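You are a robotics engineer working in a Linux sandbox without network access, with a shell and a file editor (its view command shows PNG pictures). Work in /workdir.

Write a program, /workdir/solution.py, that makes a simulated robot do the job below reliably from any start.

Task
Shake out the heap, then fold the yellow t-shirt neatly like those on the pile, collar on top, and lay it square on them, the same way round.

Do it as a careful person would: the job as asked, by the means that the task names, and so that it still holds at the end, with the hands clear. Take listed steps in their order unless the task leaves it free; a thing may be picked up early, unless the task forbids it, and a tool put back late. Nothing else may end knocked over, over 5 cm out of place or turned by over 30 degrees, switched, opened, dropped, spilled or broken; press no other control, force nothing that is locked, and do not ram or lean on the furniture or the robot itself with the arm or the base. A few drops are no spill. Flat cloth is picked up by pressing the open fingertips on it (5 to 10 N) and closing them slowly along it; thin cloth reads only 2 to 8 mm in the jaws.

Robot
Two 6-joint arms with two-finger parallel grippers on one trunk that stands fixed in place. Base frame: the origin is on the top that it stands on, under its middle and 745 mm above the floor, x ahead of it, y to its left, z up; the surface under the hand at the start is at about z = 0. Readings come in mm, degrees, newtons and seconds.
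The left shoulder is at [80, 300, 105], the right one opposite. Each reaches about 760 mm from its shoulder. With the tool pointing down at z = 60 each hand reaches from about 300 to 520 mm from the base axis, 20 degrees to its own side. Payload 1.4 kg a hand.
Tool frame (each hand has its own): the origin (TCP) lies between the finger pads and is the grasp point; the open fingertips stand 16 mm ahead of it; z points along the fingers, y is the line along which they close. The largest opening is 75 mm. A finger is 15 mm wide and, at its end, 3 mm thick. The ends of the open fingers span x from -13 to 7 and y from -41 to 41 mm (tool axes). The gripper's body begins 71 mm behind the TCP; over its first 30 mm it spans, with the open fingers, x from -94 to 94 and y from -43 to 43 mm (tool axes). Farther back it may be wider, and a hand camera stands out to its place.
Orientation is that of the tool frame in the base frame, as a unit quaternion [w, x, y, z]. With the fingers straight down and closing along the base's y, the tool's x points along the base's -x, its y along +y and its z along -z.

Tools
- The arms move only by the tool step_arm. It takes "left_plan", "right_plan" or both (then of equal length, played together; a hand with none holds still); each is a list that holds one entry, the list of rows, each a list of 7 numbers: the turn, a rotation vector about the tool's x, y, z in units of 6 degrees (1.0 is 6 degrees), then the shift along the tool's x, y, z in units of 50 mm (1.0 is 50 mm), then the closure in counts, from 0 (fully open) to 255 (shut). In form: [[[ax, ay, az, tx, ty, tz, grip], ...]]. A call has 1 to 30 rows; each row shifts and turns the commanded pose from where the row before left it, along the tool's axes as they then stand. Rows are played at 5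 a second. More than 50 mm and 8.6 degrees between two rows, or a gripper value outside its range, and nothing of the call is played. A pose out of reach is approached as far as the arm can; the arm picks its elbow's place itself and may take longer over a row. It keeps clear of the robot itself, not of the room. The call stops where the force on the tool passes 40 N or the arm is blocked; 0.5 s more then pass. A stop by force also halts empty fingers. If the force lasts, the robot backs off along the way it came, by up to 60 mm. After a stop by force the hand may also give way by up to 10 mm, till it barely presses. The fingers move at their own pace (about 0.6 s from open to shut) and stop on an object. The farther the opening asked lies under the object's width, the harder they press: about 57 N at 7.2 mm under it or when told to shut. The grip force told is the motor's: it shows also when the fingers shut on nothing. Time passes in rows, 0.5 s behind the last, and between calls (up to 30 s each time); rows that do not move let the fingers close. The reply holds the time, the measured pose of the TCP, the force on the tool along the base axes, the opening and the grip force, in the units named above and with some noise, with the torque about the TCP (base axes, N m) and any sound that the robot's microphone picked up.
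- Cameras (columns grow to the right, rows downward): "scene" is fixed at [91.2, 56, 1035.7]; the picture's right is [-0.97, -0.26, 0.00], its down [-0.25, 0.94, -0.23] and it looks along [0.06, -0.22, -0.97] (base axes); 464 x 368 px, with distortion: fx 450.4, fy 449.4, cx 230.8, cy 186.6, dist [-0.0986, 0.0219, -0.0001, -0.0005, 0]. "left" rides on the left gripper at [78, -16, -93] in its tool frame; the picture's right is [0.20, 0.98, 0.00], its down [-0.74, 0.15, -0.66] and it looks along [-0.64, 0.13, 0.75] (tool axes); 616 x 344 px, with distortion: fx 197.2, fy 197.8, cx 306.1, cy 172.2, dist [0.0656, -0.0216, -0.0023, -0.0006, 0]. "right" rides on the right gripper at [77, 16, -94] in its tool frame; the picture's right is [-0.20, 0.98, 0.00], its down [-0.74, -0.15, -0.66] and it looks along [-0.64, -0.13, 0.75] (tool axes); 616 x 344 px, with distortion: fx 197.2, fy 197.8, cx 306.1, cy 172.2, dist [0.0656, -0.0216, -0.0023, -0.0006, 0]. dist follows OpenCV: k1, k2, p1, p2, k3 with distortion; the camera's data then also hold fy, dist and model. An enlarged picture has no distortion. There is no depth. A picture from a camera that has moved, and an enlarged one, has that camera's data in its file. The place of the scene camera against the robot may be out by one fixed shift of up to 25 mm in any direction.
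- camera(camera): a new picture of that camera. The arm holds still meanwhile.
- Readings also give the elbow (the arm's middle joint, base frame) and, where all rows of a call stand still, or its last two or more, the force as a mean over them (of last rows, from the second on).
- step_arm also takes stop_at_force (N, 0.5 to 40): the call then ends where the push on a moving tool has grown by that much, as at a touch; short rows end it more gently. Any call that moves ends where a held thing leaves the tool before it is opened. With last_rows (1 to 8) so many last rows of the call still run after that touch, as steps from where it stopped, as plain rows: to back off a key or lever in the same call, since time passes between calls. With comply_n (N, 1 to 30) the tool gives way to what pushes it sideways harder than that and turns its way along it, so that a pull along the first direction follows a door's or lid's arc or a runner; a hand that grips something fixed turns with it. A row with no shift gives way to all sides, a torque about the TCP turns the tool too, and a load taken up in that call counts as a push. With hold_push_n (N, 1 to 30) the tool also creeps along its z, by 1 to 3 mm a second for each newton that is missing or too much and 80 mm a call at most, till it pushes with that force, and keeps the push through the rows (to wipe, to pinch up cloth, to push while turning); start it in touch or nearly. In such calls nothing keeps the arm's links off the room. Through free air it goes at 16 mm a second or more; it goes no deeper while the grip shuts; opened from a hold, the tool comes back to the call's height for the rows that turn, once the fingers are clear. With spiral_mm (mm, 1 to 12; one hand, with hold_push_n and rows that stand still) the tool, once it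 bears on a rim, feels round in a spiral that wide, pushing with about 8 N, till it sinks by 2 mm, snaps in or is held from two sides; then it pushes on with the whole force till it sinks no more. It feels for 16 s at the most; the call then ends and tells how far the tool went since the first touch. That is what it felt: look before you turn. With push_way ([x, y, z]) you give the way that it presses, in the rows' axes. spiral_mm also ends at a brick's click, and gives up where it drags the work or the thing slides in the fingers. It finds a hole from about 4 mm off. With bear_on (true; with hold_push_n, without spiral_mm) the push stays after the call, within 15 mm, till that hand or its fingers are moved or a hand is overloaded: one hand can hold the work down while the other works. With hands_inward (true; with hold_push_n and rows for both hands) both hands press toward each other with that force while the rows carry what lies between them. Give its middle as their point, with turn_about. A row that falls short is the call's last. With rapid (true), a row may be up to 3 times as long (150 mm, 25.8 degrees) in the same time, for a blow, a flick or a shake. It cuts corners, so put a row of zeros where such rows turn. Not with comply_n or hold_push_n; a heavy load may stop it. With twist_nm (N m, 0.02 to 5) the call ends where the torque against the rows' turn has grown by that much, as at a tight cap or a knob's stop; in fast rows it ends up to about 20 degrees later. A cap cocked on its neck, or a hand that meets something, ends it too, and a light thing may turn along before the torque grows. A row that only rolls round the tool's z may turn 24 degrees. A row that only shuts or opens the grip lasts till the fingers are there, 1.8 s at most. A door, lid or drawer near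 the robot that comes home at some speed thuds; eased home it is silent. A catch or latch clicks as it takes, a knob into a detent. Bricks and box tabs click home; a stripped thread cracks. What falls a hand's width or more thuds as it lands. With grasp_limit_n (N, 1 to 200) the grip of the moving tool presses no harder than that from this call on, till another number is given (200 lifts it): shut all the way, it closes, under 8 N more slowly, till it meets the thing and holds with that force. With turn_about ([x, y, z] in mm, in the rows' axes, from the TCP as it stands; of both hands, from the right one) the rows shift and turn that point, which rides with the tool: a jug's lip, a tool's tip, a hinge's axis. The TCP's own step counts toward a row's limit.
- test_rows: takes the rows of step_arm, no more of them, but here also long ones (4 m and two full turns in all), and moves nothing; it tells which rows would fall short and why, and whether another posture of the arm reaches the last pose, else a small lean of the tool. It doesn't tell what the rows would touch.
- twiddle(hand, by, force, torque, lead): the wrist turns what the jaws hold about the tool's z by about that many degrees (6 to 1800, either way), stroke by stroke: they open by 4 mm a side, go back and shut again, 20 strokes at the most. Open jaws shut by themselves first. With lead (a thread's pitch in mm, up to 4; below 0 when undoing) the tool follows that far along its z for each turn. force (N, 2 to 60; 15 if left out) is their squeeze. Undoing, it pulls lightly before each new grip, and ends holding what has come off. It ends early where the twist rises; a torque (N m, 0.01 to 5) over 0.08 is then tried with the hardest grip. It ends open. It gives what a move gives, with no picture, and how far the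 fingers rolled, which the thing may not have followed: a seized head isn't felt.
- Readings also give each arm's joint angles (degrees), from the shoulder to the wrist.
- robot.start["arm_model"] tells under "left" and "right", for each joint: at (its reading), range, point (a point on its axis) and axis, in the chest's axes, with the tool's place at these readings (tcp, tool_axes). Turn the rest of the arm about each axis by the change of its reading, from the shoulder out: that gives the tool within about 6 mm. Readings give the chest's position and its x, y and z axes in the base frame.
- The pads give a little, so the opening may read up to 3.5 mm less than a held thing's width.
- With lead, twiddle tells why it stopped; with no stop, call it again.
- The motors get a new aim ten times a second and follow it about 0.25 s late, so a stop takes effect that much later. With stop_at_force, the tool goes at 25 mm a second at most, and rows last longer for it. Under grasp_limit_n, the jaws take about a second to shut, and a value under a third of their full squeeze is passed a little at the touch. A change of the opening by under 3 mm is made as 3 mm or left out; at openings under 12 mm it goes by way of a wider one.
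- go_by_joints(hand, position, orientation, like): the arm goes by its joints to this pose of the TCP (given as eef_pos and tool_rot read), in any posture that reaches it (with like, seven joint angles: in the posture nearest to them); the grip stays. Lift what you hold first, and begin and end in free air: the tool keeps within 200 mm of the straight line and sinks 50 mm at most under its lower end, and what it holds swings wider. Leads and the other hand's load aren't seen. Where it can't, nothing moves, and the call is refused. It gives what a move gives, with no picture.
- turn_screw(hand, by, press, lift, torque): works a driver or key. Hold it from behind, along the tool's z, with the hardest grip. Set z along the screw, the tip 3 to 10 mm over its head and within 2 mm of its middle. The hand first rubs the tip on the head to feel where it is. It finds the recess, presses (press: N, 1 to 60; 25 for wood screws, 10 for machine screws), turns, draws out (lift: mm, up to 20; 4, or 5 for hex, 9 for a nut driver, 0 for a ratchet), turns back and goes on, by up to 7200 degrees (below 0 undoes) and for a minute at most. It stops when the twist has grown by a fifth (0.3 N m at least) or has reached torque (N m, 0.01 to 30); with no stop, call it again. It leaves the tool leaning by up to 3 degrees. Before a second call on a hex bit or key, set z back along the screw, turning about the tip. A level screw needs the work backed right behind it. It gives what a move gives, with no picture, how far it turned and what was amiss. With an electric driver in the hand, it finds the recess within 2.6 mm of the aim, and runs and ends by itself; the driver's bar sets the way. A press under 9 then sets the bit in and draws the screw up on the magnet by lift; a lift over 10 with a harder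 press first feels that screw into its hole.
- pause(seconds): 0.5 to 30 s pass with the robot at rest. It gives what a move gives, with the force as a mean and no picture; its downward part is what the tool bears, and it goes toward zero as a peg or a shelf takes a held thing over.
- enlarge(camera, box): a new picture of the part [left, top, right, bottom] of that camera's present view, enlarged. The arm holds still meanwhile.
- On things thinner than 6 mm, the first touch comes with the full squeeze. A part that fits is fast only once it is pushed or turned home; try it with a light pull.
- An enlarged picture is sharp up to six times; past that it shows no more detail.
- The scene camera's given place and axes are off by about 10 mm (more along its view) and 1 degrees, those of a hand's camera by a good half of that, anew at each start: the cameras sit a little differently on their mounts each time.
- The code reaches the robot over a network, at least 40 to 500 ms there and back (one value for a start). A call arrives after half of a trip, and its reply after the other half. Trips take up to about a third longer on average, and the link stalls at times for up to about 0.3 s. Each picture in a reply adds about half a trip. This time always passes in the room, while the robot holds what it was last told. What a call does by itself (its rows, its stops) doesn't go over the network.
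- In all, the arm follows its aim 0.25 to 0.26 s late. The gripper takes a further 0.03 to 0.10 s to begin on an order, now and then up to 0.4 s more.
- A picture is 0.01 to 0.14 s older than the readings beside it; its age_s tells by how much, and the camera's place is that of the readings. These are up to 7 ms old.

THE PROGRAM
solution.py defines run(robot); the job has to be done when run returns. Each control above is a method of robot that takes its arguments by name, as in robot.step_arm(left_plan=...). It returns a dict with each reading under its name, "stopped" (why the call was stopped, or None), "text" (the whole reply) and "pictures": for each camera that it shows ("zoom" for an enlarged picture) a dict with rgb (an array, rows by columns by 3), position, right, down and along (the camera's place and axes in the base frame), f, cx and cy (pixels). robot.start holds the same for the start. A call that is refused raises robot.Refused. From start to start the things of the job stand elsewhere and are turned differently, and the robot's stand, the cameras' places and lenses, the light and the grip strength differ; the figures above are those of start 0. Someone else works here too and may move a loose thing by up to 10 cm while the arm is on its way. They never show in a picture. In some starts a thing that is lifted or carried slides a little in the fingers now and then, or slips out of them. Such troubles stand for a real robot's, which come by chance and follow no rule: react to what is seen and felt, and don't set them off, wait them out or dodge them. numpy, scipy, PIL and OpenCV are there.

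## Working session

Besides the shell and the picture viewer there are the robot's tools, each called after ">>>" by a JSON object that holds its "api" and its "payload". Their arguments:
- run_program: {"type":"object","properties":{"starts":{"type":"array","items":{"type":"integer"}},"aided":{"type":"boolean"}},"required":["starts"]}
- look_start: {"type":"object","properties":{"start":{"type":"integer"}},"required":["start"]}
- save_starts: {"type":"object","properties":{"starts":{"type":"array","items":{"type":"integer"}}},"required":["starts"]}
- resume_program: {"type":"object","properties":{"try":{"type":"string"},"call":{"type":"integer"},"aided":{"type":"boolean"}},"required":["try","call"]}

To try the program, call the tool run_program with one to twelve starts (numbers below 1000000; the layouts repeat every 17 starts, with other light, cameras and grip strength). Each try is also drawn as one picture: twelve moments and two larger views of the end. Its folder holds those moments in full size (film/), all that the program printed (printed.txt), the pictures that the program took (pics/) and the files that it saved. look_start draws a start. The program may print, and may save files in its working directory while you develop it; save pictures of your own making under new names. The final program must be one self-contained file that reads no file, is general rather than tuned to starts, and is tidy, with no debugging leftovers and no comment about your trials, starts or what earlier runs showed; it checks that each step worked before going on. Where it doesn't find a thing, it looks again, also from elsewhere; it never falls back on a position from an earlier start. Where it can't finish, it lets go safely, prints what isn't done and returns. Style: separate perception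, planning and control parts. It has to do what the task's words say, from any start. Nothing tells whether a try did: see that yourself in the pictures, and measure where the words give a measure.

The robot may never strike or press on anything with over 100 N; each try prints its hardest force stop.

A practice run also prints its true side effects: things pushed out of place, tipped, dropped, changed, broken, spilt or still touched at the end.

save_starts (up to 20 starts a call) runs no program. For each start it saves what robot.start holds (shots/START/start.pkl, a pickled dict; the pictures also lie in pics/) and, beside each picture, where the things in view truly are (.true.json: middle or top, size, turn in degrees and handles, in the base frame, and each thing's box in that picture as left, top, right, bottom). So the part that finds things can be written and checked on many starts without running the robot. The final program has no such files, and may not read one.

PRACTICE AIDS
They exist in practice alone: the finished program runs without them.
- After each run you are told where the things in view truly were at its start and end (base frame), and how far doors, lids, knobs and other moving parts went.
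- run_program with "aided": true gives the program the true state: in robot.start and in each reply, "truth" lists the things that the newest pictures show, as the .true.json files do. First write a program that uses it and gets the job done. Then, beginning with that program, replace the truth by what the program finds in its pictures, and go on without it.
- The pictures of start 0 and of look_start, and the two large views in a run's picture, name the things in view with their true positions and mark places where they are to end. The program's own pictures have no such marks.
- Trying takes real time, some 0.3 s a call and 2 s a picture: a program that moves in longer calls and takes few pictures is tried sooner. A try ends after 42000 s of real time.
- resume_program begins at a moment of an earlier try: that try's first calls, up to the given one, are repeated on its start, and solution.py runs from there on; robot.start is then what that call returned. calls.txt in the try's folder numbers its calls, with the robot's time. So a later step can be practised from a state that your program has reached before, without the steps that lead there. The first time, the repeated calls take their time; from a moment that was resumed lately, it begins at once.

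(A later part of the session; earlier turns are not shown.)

```bash
cd /workdir; cat src/j_job.py src/h_moves.py
```

```text
from h_moves import *
# =============================================================================
# The job
# =============================================================================

PACKET_TOP = PILE_TOP + 28.0
SURVEY_FIT, FLAT_FIT, FOLDED_FIT = 0.8, 0.62, 0.45
EDGE_TOLERANCE, SIZE_TOLERANCE, ATTEMPTS = 33.0, 38.0, 2


class Job:
    def __init__(self, robot):
        self.station = Station(robot)
        self.handler = Handler(self.station)
        self.arms, self.cell = self.station.arms, self.station.cell
        self.cloth = self.shape = self.frame = self.fit = None
        self.pile_hand = self.home = self.pile = None
        self.top, self.surveys, self.first_side = (pink, PILE_TOP), [9, 7], 0.0

    def prepare(self):
        self.pile_hand, glimpsed = self.station.spot_pile()
        self.cell.open_side = SIDE[self.pile_hand]
        area, centre = patch_in(self.station.view_from_above(self.pile_hand, glimpsed), *self.top)
        place = centre if area else glimpsed
        self.station.robot.note('pile at', glimpsed, area, centre)  # DEV
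        self.station.calibrate(place)
        self.pile = self.find_pile(place)

    def locate(self, shape, guess, shift=80, turn=25):
        """Looks at the shirt, which should have this shape, and tells how well it has."""
        self.cloth, self.shape = self.station.look(15.0 if shape is FOLDED else 4.0), shape
        self.frame, self.fit = match(self.cloth, shape, guess, shift, turn)
        self.station.robot.show(None, self.cloth.rgb, [], [self.cloth.outline, self.frame.place(shape)])  # DEV
        self.station.robot.note('located', self.station.robot.name, self.frame.origin, round(self.frame.heading, 1), round(self.fit, 2), self.cloth.area)  # DEV
        return self.fit

    def stage(self, number, name):  # DEV
        self.station.robot.stage, self.station.robot.name, self.station.robot.probing = number, name, bool(number)  # DEV
# DEV
    @staticmethod
    def check(fine, trouble):
        if not fine:
            raise Untidy(trouble)

    def insist(self, step, *arguments):
        """Takes a step; where the fingers miss the cloth, looks again and repeats it."""
        for _ in range(3):
            try:
                return step(*arguments)
            except Missed as trouble:
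                self.station.robot.note('Missed', trouble)  # DEV
                if self.frame:
                    self.locate(self.shape, self.frame, 110, 15)
        return step(*arguments)

    def turns_over(self):
        """Whether the shirt has to be spread face up: the hands cannot turn it right round later, to face like the pile."""
        return abs(self.pile.heading) < 90

    def hang_by_tips(self, skirt, askew):
        self.cloth, self.frame = self.station.look(), None
        self.station.robot.show('heap', self.cloth.rgb, [grip.point for grip in tip_grips(self.cloth, skirt, askew)[0].values()])  # DEV
        self.handler.shake_out(tip_grips(self.cloth, skirt, askew), self.cloth, BY_CUFFS)
        return self.locate(pattern(end=295), Frame([480, 45 * self.cell.open_side], 180))

    def hang_by_hem(self):
        """A shirt that is to be folded where it lands is drawn as near as can be, so that its collar stays on the table."""
        lay = BY_HEM._replace(x=BY_HEM.x + 15 * self.turns_over())
        self.handler.shake_out([hem_grips(self.cloth, self.frame, slack) for slack in ((9, -27), (54, -63))], self.cloth, lay)
        return self.locate(pattern(), Frame([lay.x - 20, 0], lay.slant * self.cell.open_side))

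    def hang_by_flank(self):
        side, hands = self.cell.open_side, (self.pile_hand, OTHER[self.pile_hand])
        self.handler.shake_out([dict(zip(hands, flank_grips(self.cloth, self.frame, side)))], self.cloth, BY_FLANK)
        self.locate(SKIRT, Frame([340, 120 * side], -90 * side))

    def survey(self):
        if self.surveys and match(self.cloth, SKIRT, self.frame, 0, 0)[1] > SURVEY_FIT:
            self.station.survey(self.cloth, self.frame, self.surveys.pop(0))
            self.locate(self.shape, self.frame, 30, 5)

    def spread_out(self):
        """Shakes the shirt out by its tips until its hem shows, and then by the hem until all of it lies flat."""
        askew = False
        flips = V.get('flips', 0)  # DEV
        for _ in range(10):
            if _ >= V.get('hangs', 10): break  # DEV
            skirt = self.frame and find_skirt(self.cloth, self.frame)
            try:
                if skirt:
                    self.shape, self.frame = SKIRT, skirt
                    self.survey()
                    self.stage('1', 'hem')  # DEV
                    with contextlib.suppress(NoWay, Missed):
                        if self.insist(self.hang_by_hem) > FLAT_FIT and abs(self.frame.heading) < 12:
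                            if flips: flips -= 1; self.stage('', 'flank'); self.insist(self.hang_by_flank); continue  # DEV
                            if (self.cloth.flower is not None) == self.turns_over():
                                return self.survey()
                            self.stage('', 'flank')  # DEV
                            self.insist(self.hang_by_flank)
                        continue
                self.stage('', 'cuff')  # DEV
                self.insist(self.hang_by_tips, skirt, askew)
                askew = True
            except Slipped:
                self.station.robot.note('Slipped')  # DEV
                self.frame, askew = None, False
        raise Setback("the shirt does not come to lie flat")

    def hang_by_side(self, folded):
        """Lays the shirt out face down, hanging from the line of its first fold, or from that fold if it is there."""
        side, hands = self.cell.open_side, (self.pile_hand, OTHER[self.pile_hand])
        if folded:
            self.handler.shake_out([fold_edge_grips(self.cloth, self.frame, -side, slack) for slack in (18, 36)], self.cloth, BY_FOLD)
        else:
            self.handler.shake_out([dict(zip(hands, fold_line_grips(self.cloth, self.frame, side, inset)))
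                                    for inset in (15, 24, 35, 50)], self.cloth, BY_FOLD_LINE)
        return self.locate(without_corner(pattern([-side]), side), Frame([316, 192 * side], (BY_FOLD.slant - 90) * side))

    def turn_over(self):
        self.stage('2', 'sidehang')  # DEV
        for number in range(4):
            self.check(self.insist(self.hang_by_side, number > 0) > FOLDED_FIT, "the shirt did not land flat when it was turned over")
            self.stage(f'2{"abcd"[number]}', 'rehang')  # DEV
            if number < V.get('rehang', 0): continue  # DEV
            if lies_spread(self.cloth, self.frame, self.cell.open_side) and 292 < self.frame.place([CROSS_FOLD, 0])[0] < 336:
                return

    def fold_side(self, side, shape):
        """Folds in what sticks out on one side, with both hands at once if they can, and looks for the shape that gives."""
        moves = side_fold(self.cloth, self.frame, side)
        if not moves:
            return
        try:
            self.handler.carry([moves], self.cloth, 40.0, gently=True)
        except NoWay:
            self.station.robot.note('one by one')  # DEV
            for move in moves:
                self.handler.carry([[move]], self.cloth, 40.0, gently=True)
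        self.locate(shape, self.frame, 20, 5)

    def fold_sides(self):
        """Folds both sides over the back; a shirt that lies face up is turned over with the first of them."""
        side = self.first_side = self.cell.open_side * (1 if self.cloth.flower is None else -1)
        if self.cloth.flower is None:
            self.stage('2', 'side')  # DEV
            self.insist(self.fold_side, side, without_fold(side))
        else:
            self.turn_over()
        self.stage('3', 'side')  # DEV
        self.insist(self.fold_side, -side, STRIP)
        self.stage('', 'tuck')  # DEV
        for loose in (side, -side):
            with contextlib.suppress(NoWay, Missed):
                self.insist(self.fold_side, loose, STRIP)
        self.check(self.fit > FOLDED_FIT, "the sides are not folded in straight")

    def fold_across(self):
        self.handler.carry(cross_folds(self.cloth, self.frame, self.first_side), self.cloth)
        self.check(self.locate(FOLDED, self.frame, 40, 10) > FOLDED_FIT, "the hem did not come to lie on the shoulders")
        self.station.robot.note('packet', np.ptp(self.frame.local(self.cloth.outline), axis=0))  # DEV

    def see_top(self, place):
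        colour, z = self.top
        return self.station.look_at_pile(self.pile_hand, place, colour, z - 6)

    def find_pile(self, place):
        """The frame of the pile that stands near a place."""
        for _ in range(3):
            top = self.see_top(place)
            if np.linalg.norm(top.centre - place) < 30:
                break
            place = top.centre
        pile, fit = folded_frame(top, self.pile)
        self.station.robot.show('pile', top.rgb, [top.flower], [top.outline, pile.place(PILED)])  # DEV
        self.station.robot.note('pile', pile.place(FOLDED_MIDDLE), round(pile.heading, 1), round(fit, 2), top.area, pile.local(top.flower), self.station.robot.things())  # DEV
        return pile

    def way_onto(self, pile):
        """Moves by which the hands can lay the shirt on a pile that stands there, or None."""
        self.cell.pile = pile
        options = (stacking(self.cloth, self.frame, self.first_side, pile, hold) for hold in HOLDS)
        options = (stacking(self.cloth, self.frame, self.first_side, pile, hold) for hold in HOLDS if hold not in V.get('skip', ()))  # DEV
        return next((moves for moves in options if any(carries(self.cell, self.arms.now, moves, 45.0))), None)

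    def off_home(self):
        """How far the pile stands from where it belongs."""
        return np.linalg.norm(self.pile.place(FOLDED_MIDDLE) - self.home.place(FOLDED_MIDDLE)) if self.home else 0.0

    def slide_pile(self, goal):
        self.cell.pile = None
        path, self.pile = dragging(self.cell, self.pile_hand, self.pile, goal), goal
        self.pile = self.find_pile(self.handler.drag(self.pile_hand, path))

    def fetch_pile(self):
        """Slides the pile to where both hands reach it."""
        self.pile = self.find_pile(self.pile.place(FOLDED_MIDDLE))
        self.home = self.home or self.pile
        for goal in itertools.islice(filter(self.way_onto, pile_places(self.cloth, self.frame, self.pile)), 3):
            self.station.robot.note('goal', goal.place(FOLDED_MIDDLE), goal.heading)  # DEV
            self.slide_pile(goal)
            if self.way_onto(self.pile):
                return
        raise NoWay("there is no place where both hands reach the pile")

    def lay_on(self):
        self.check(self.fit > FOLDED_FIT, "the folded shirt has come apart")
        moves = self.way_onto(self.pile)
        if not moves:
            raise NoWay("the hands cannot take the shirt to the pile")
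        self.handler.carry([moves], self.cloth)
        self.top = (yellow, PACKET_TOP)

    def inspect(self):
        """Whether the shirt lies face up and square on the pile."""
        top = self.see_top(self.pile.place(FOLDED_MIDDLE))
        self.station.robot.show('top', top.rgb, [], [top.outline, self.pile.place(PILED)])  # DEV
        self.station.robot.note('margins', margins(top, self.pile), top.flower is not None and self.pile.local(top.flower), self.station.robot.things())  # DEV
        self.station.robot.close_ups(self)  # DEV
        beyond = margins(top, self.pile)
        return top.flower is not None and abs(beyond).max() < EDGE_TOLERANCE and abs(beyond[:2] + beyond[2:]).max() < SIZE_TOLERANCE

    def return_pile(self):
        """Pushes the board back to its place stroke by stroke, and looks after each where the top shirt has got to."""
        self.cell.pile = None
        outline = self.pile.local(self.see_top(self.pile.place(FOLDED_MIDDLE)).outline[::8])
        for _ in range(9):
            if self.off_home() < 22:
                break
            try:
                *push, guess = pushing(self.cell, (self.pile_hand, OTHER[self.pile_hand]),
                                       push_strokes(self.pile, waypoint(self.pile, self.home)))
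            except NoWay:
                self.station.robot.trace()  # DEV
                break
            self.handler.push(*push)
            self.pile = guess
            top = self.see_top(guess.place(FOLDED_MIDDLE))
            seen, fit = match(top, outline, Frame(top.centre, guess.heading, outline.mean(0)), 20, 30)
            if fit > FLAT_FIT or np.linalg.norm(top.centre - guess.place(outline.mean(0))) > 90:
                self.pile = seen
            self.station.robot.show('back', top.rgb, [], [top.outline, self.pile.place(outline)])  # DEV
            self.station.robot.note('back', guess.place(FOLDED_MIDDLE), round(guess.heading), '->', self.pile.place(FOLDED_MIDDLE), round(self.pile.heading), round(fit, 2), self.station.robot.things())  # DEV
        self.station.robot.close_ups(self, 'home')  # DEV
        if self.off_home() > 40 or abs(wrap(self.pile.heading - self.home.heading)) > 25:
            raise Setback("the pile is not quite back in its place")

    def attempt(self):
        self.spread_out()
        self.fold_sides()
        self.stage('4', 'half')  # DEV
        self.insist(self.fold_across)
        self.fetch_pile()
        self.stage('5', 'half')  # DEV
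        self.insist(self.lay_on)
        self.check(self.inspect(), "the shirt does not lie square on the pile")

    def clear_pile(self):
        """Draws the yellow shirt off the pile."""
        self.cell.pile, self.top, place = self.pile, (yellow, PILE_TOP), self.pile.place(FOLDED_MIDDLE)
        for _ in range(6):
            cloth = self.see_top(place)
            self.station.robot.show('clear', cloth.rgb, [], [cloth.outline, self.pile.place(PILED)])  # DEV
            options = clearing(cloth, self.pile, self.cell.open_side)
            if not options:
                break
            with contextlib.suppress(Missed):
                self.handler.carry(options, cloth)
        self.top = (pink, PILE_TOP)
        self.pile = self.find_pile(place)

    def start_over(self):
        """Leaves the shirt on the table, and the pile out of the way."""
        self.handler.put_down()
        self.frame = None
        self.stage('', 'over')  # DEV
        if self.off_home() > 40:
            self.clear_pile()
            self.slide_pile(self.home)
        self.cell.pile = None

    def do(self):
        self.prepare()
        for attempts_left in reversed(range(ATTEMPTS)):
            try:
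                return self.attempt()
            except Setback as trouble:
                self.station.robot.note('Setback', trouble)  # DEV
                self.station.robot.trace()  # DEV
                if V.get('once'): raise  # DEV
                if not attempts_left:
                    raise
                print(f"Starting over: {trouble}.")
            self.start_over()

    def tidy_up(self):
        self.handler.put_down()
        if V.get('stay'): return  # DEV
        if self.off_home() > 22:
            self.return_pile()


def run(robot):
    job, troubles = Job(robot), []
    robot.job(job)  # DEV
    for part in (job.do, job.tidy_up, job.station.withdraw):
        try:
            part()
        except (Setback, robot.Refused) as trouble:
            robot.trace()  # DEV
            troubles.append(str(trouble))
    print(f"Not done: {'; '.join(troubles)}." if troubles else "The shirt lies folded on the pile.")
from f_station import *
# =============================================================================
# Control: handling the cloth and the pile
# =============================================================================

PILE_PRESS, TABLE_PRESS, STUCK = 25.0, 5.0, 14.0


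def stiffness(hand, point):
    """How many newtons the fingertips press for each mm that they are aimed below the table."""
    return np.interp(np.linalg.norm(point[:2] - foot(hand)), [170, 260, 350, 450, 560], [4.5, 2.8, 2.4, 1.8, 1.0])


class Handler:
    """Pinches cloth, and hangs, lays and carries it; slides the pile."""

    def __init__(self, station):
        self.station, self.arms, self.cell = station, station.arms, station.cell
        self.alarmed = False

    def press(self, poses, force, opening=None):
        """Sets the fingertips down at these poses, pressing with about that force."""
        arms, stiff = self.arms, {hand: stiffness(hand, p) for hand, p in poses.items()}
        paths = {hand: np.vstack([arms.now[hand], (arms.now[hand] + p) / 2, p + np.c_[[14, 5, 2 - force / stiff[hand]]] * UP])
                 for hand, p in poses.items()}
        for _ in range(4):
            with contextlib.suppress(Bumped):
                arms.play(paths, opening)
            amiss = {hand: force - arms.force(hand)[2] for hand in poses}
            paths = {hand: arms.now[hand] - np.c_[[0, min(0.8 * lack / stiff[hand], 6)]] * UP
                     for hand, lack in amiss.items() if not -5 < lack < 3.5}
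            if not paths:
                return

    def hover(self, poses, opening, height=135.0):
        """Brings the hands over these poses."""
        self.arms.follow(approach(self.cell, self.arms.now, poses, height), opening)

    def lag(self, hand, grip):
        """How far the fingertips trail their aim in the direction of the grip's sweep, as a shift that would make up for it."""
        aim = self.arms.now[hand]
        inward = -grip.sense(aim[3]) * direction(aim[3] + 90)
        return (tips_of(aim) - tips_of(self.arms.measured(hand)))[:2] @ inward, np.r_[inward, np.zeros(4)]

    def shut(self, grips, paths, opening):
        """Shuts the fingers along the paths; where the sweeping one sticks to the table, it is eased until it slides."""
        arms, scoops = self.arms, [hand for hand in paths if grips[hand].sweep]
        paths = {hand: path - path[0] + arms.now[hand] for hand, path in paths.items()}
        before = {hand: self.lag(hand, grips[hand])[0] for hand in scoops}
        arms.play({hand: path[:3] for hand, path in paths.items()}, {hand: opening[hand] * CLOSING[1:3, 0] for hand in paths})
        for _ in range(3):
            easing = {}
            for hand in scoops:
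                lag, inward = self.lag(hand, grips[hand])
                short = lag - before[hand] - (arms.now[hand] - paths[hand][2]) @ inward
                self.station.robot.note('mid', hand, round(before[hand], 1), round(lag, 1), 'short', round(short, 1), arms.force(hand), arms.gap(hand))  # DEV
                if short > STUCK:
                    rise = 0.35 * max(arms.force(hand)[2], 6) / stiffness(hand, arms.now[hand])
                    easing[hand] = arms.now[hand] + np.c_[[0, 0.7, 1]] * rise * UP + np.c_[[0, 0, 0.4]] * short * inward
            if not easing:
                break
            arms.play(easing)
        fade = np.linspace(1, [0, 0, 0.5, 0, 0, 0], len(CLOSING) - 2)
        arms.play({hand: path[2:] + fade * (arms.now[hand] - path[2]) for hand, path in paths.items()},
                  {hand: opening[hand] * CLOSING[3:, 0] for hand in paths})

    def pinch(self, grips, closed):
        """Closes the fingers along the table; a hand that gets too few layers tries once more, farther in."""
        arms, hands = self.arms, list(grips)
        paths = {hand: grip.closing(closed[hand]) for hand, grip in grips.items()}
        opening = {hand: grip.width(closed[hand]) for hand, grip in grips.items()}
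        middle = np.mean([grip.point for grip in grips.values()], 0)
        for force in (11.0, 13.0):
            landing = {hand: paths[hand][0] for hand in hands}
            if force > 11:
                arms.grip({hand: max(arms.gap(hand), 12.0) for hand in hands})
                self.station.rise(hands, 25.0)
                self.hover(landing, opening, 0.0)
            self.press(landing, force)
            with contextlib.suppress(Bumped):
                self.shut(grips, {hand: paths[hand] for hand in hands}, opening)
            for hand in hands:
                grip, lag = grips[hand], self.lag(hand, grips[hand])[0]
                self.station.robot.note('pinched', hand, type(grip).__name__, round(grip.opening), 'lag', round(lag, 1), 'gap', arms.gap(hand), tips_of(arms.measured(hand)) - np.r_[grip.point, 0])  # DEV
                inward = 4 * unit(middle - grip.point) - 5 * grip.outward
                more_dip = np.clip((12 - lag) / 4, -2.5, 2.5) * (grip.dip > 0)
                paths[hand] = grip.closing(closed[hand] + np.r_[inward, np.zeros(4)], more_dip)
                opening[hand] += 12.0
            hands = [hand for hand in hands if not arms.holds(hand) or arms.gap(hand) < grips[hand].gap]
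            if not hands:
                return
        if any(not arms.holds(hand) or arms.gap(hand) < 0.6 * grips[hand].gap for hand in hands):
            with contextlib.suppress(Slipped):
                self.station.rise(grips, 14.0)
            self.let_go({hand: grip.outward for hand, grip in grips.items()}, gently=True)
            raise Missed("the fingers did not catch the cloth")

    def take(self, ways, cloth):
        """Makes the pinch of the first of these ways that the hands can get to, and gives that way."""
        for way in ways:
            grips, closed = way[:2]
            try:
                self.hover({hand: grip.closing(closed[hand])[0] for hand, grip in grips.items()},
                           {hand: grip.width(closed[hand]) for hand, grip in grips.items()})
            except NoWay:
                continue
            self.alarmed = not self.alarmed and cloth.has_left(self.station.scene())
            if self.alarmed:
                raise Missed("the shirt has been moved")
            self.station.robot.note('take', closed, {h: p[-1] for h, p in way[2].items()})  # DEV
            self.pinch(grips, closed)
            self.station.robot.probe('pinched', closed)  # DEV
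            return way
        raise NoWay("the hands cannot get to the cloth")

    def let_go(self, ways, gently=False):
        """Opens the fingers so that only the one on the given side moves, strokes the cloth down that way, and lifts them.

        Done `gently`, the stroke is shorter and climbs, so that it does not push what lies underneath.
        """
        arms = self.arms
        slipped = [arms.gap(hand) for hand in ways]  # DEV
        self.station.robot.probe('held', ways, True)  # DEV
        openings, opened, paths = releasing(self.cell, arms.now, ways, gently)
        widths = {hand: max(opening, 30) + arms.gap(hand) for hand, opening in openings.items()}
        with contextlib.suppress(Bumped):
            arms.play(opened, {hand: width * np.array([0.45, 0.77, 1.0]) for hand, width in widths.items()})
            self.station.robot.note('opened', list(openings.values()), slipped)  # DEV
            self.station.robot.probe('opened', ways)  # DEV
            if paths:
                return arms.play(paths)
        arms.grip(widths)
        self.station.rise(ways)

    def put_down(self):
        """Lowers what the hands may still hold, and lets go of it."""
        arms = self.arms
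        hands = list(filter(arms.holds, SIDE))
        if not hands:
            return
        if max(arms.now[hand][2] for hand in hands) > 150:
            with contextlib.suppress(NoWay):
                self.station.park([hand for hand in SIDE if hand not in hands])
            with contextlib.suppress(NoWay, Slipped):
                arms.play(draping(self.cell, arms.now, hands))
        with contextlib.suppress(Slipped):
            self.station.rise(hands, min(PILE_TOP + 50 - min(arms.now[hand][2] for hand in hands), -1.0))
        arms.grip({hand: 40.0 for hand in hands})
        self.station.rise(hands)

    def carry(self, options, cloth, pace=45.0, gently=False):
        """Makes the first set of simultaneous moves that can be made; if the cloth slips, it is taken back to where it lay."""
        grips, _, paths, courses = self.take((way for moves in options for way in carries(self.cell, self.arms.now, moves, pace)), cloth)
        better = {hand: corrected(path, grips[hand], courses[hand], tips_of(self.arms.measured(hand))[:2]) for hand, path in paths.items()}
        for share in (1.0, 0.5):
            blend = {hand: path + share * (better[hand] - path) for hand, path in paths.items()}
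            if self.cell.worst_strain(self.arms.now, blend) < 1.2:
                self.station.robot.note('corrected', share, {h: (better[h] - p)[-1, :2] for h, p in paths.items()})  # DEV
                paths = blend
                break
        try:
            if self.station.robot.stage == '5' and V.get('peek'):  # DEV
                z = next(iter(paths.values()))[:, 2]; high = np.flatnonzero(z > z.max() - 14); at = 0  # DEV
                for k, cut in enumerate((high[0], high[-1], np.flatnonzero(z > 150)[-1])):  # DEV
                    if cut > at: self.arms.play({h: p[at:cut + 1] for h, p in paths.items()}); at = cut  # DEV
                    self.station.robot.probe(f'way{k}', paths, True)  # DEV
                paths = {h: p[at:] for h, p in paths.items()}  # DEV
            self.arms.play(paths)
        except (Slipped, Bumped) as trouble:
            with contextlib.suppress(Slipped, Bumped):
                self.arms.play(self.arms.way_back)
            self.let_go({hand: grip.outward for hand, grip in grips.items()}, gently=True)
            raise Missed(trouble)
        self.let_go({hand: unit(course[-1, :2] - course[-2, :2]) for hand, course in courses.items()}, gently)

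    def stretch(self, hang, widest):
        """Draws the raised hands apart until the cloth is taut."""
        hang.span = widest
        with contextlib.suppress(NoWay):
            self.arms.move(sequence(hang.aloft(*hang.top)), pace=10, stop_at_force=7)
        left, right = (tips_of(self.arms.measured(hand)) for hand in SIDE)
        hang.span = np.linalg.norm(left - right) - 12

    def shake_out(self, pairs, cloth, lay):
        """Holds the cloth up by the first pair of grips that can be made, shakes it and lays it out."""
        ways = (way for grips in pairs for way in lifts(self.cell, self.arms.now, grips, lay.widest))
        _, _, paths, hang = self.take(ways, cloth)
        try:
            self.arms.play(paths)
            if lay.widest:
                self.stretch(hang, lay.widest)
            self.station.robot.note('span', hang.span)  # DEV
            self.arms.play(hang.laying(self.arms.now, lay))
        except Setback as trouble:
            self.put_down()
            raise Slipped(trouble)
        self.let_go({hand: direction(lay.stroke * side) for hand, side in SIDE.items()})

    def drag(self, hand, path):
        """Presses the open fingers on the pile and takes it along the path, making up for the arm's give; tells where it got to."""
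        arms = self.arms
        self.hover({hand: path[0]}, {hand: OPEN}, 190.0)
        with contextlib.suppress(Bumped):
            arms.play({hand: np.linspace(arms.now[hand], path[0], 4)})
            arms.play({hand: np.vstack([np.tile(path[0], (7, 1)), path])}, hold_push_n=PILE_PRESS)
            for _ in range(2):
                lag = path[-1, :2] - arms.measured(hand)[:2]
                if np.linalg.norm(lag) > 10:
                    self.push_by(hand, lag)
            self.push_by(hand, arms.measured(hand)[:2] - arms.now[hand][:2])
        reached = tips_of(arms.measured(hand))[:2]
        self.station.rise([hand], 65.0)
        arms.settle(hand)
        return reached

    def push_by(self, hand, shift):
        shares = np.linspace(0, 1, 2 + int(np.linalg.norm(shift) / 15))[:, None]
        self.arms.play({hand: self.arms.now[hand] + shares * np.r_[shift, np.zeros(4)]}, hold_push_n=PILE_PRESS)

    def push(self, hand, path, way):
        """Slides the shut fingertips along the table, pressing harder when they ride up, and takes them back before they rise."""
        arms = self.arms
        self.hover({hand: path[0] + 70 * UP}, {hand: SHUT}, 190.0)
        self.press({hand: path[0]}, TABLE_PRESS + 2)
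        self.station.robot.note('down', tips_of(arms.measured(hand)), arms.force(hand))  # DEV
        level = min(tips_of(arms.measured(hand))[2], 2.0)
        with contextlib.suppress(Bumped):
            for first in range(0, len(path) - 1, 5):
                part, risen = path[first:first + 6], np.clip(tips_of(arms.measured(hand))[2] - level - 1, 0, 4)
                self.station.robot.note('part', tips_of(arms.measured(hand)), arms.force(hand))  # DEV
                sinking = np.minimum(np.arange(len(part)), 1)[:, None] * risen * UP
                arms.play({hand: part - part[0] + arms.now[hand] - sinking}, hold_push_n=float(TABLE_PRESS + risen))
        self.station.robot.note('pushed', tips_of(arms.measured(hand)), tips_of(path[-1]), arms.measured(hand)[3:], path[-1, 3:], arms.force(hand))  # DEV
        self.station.robot.probe('pushed', [hand])  # DEV
        arms.play({hand: arms.now[hand] + np.c_[[0, 15, 35, 45]] * np.r_[-way, 0.4, 0, 0, 0]})
        self.station.rise([hand], 100.0)
        arms.settle(hand)
```

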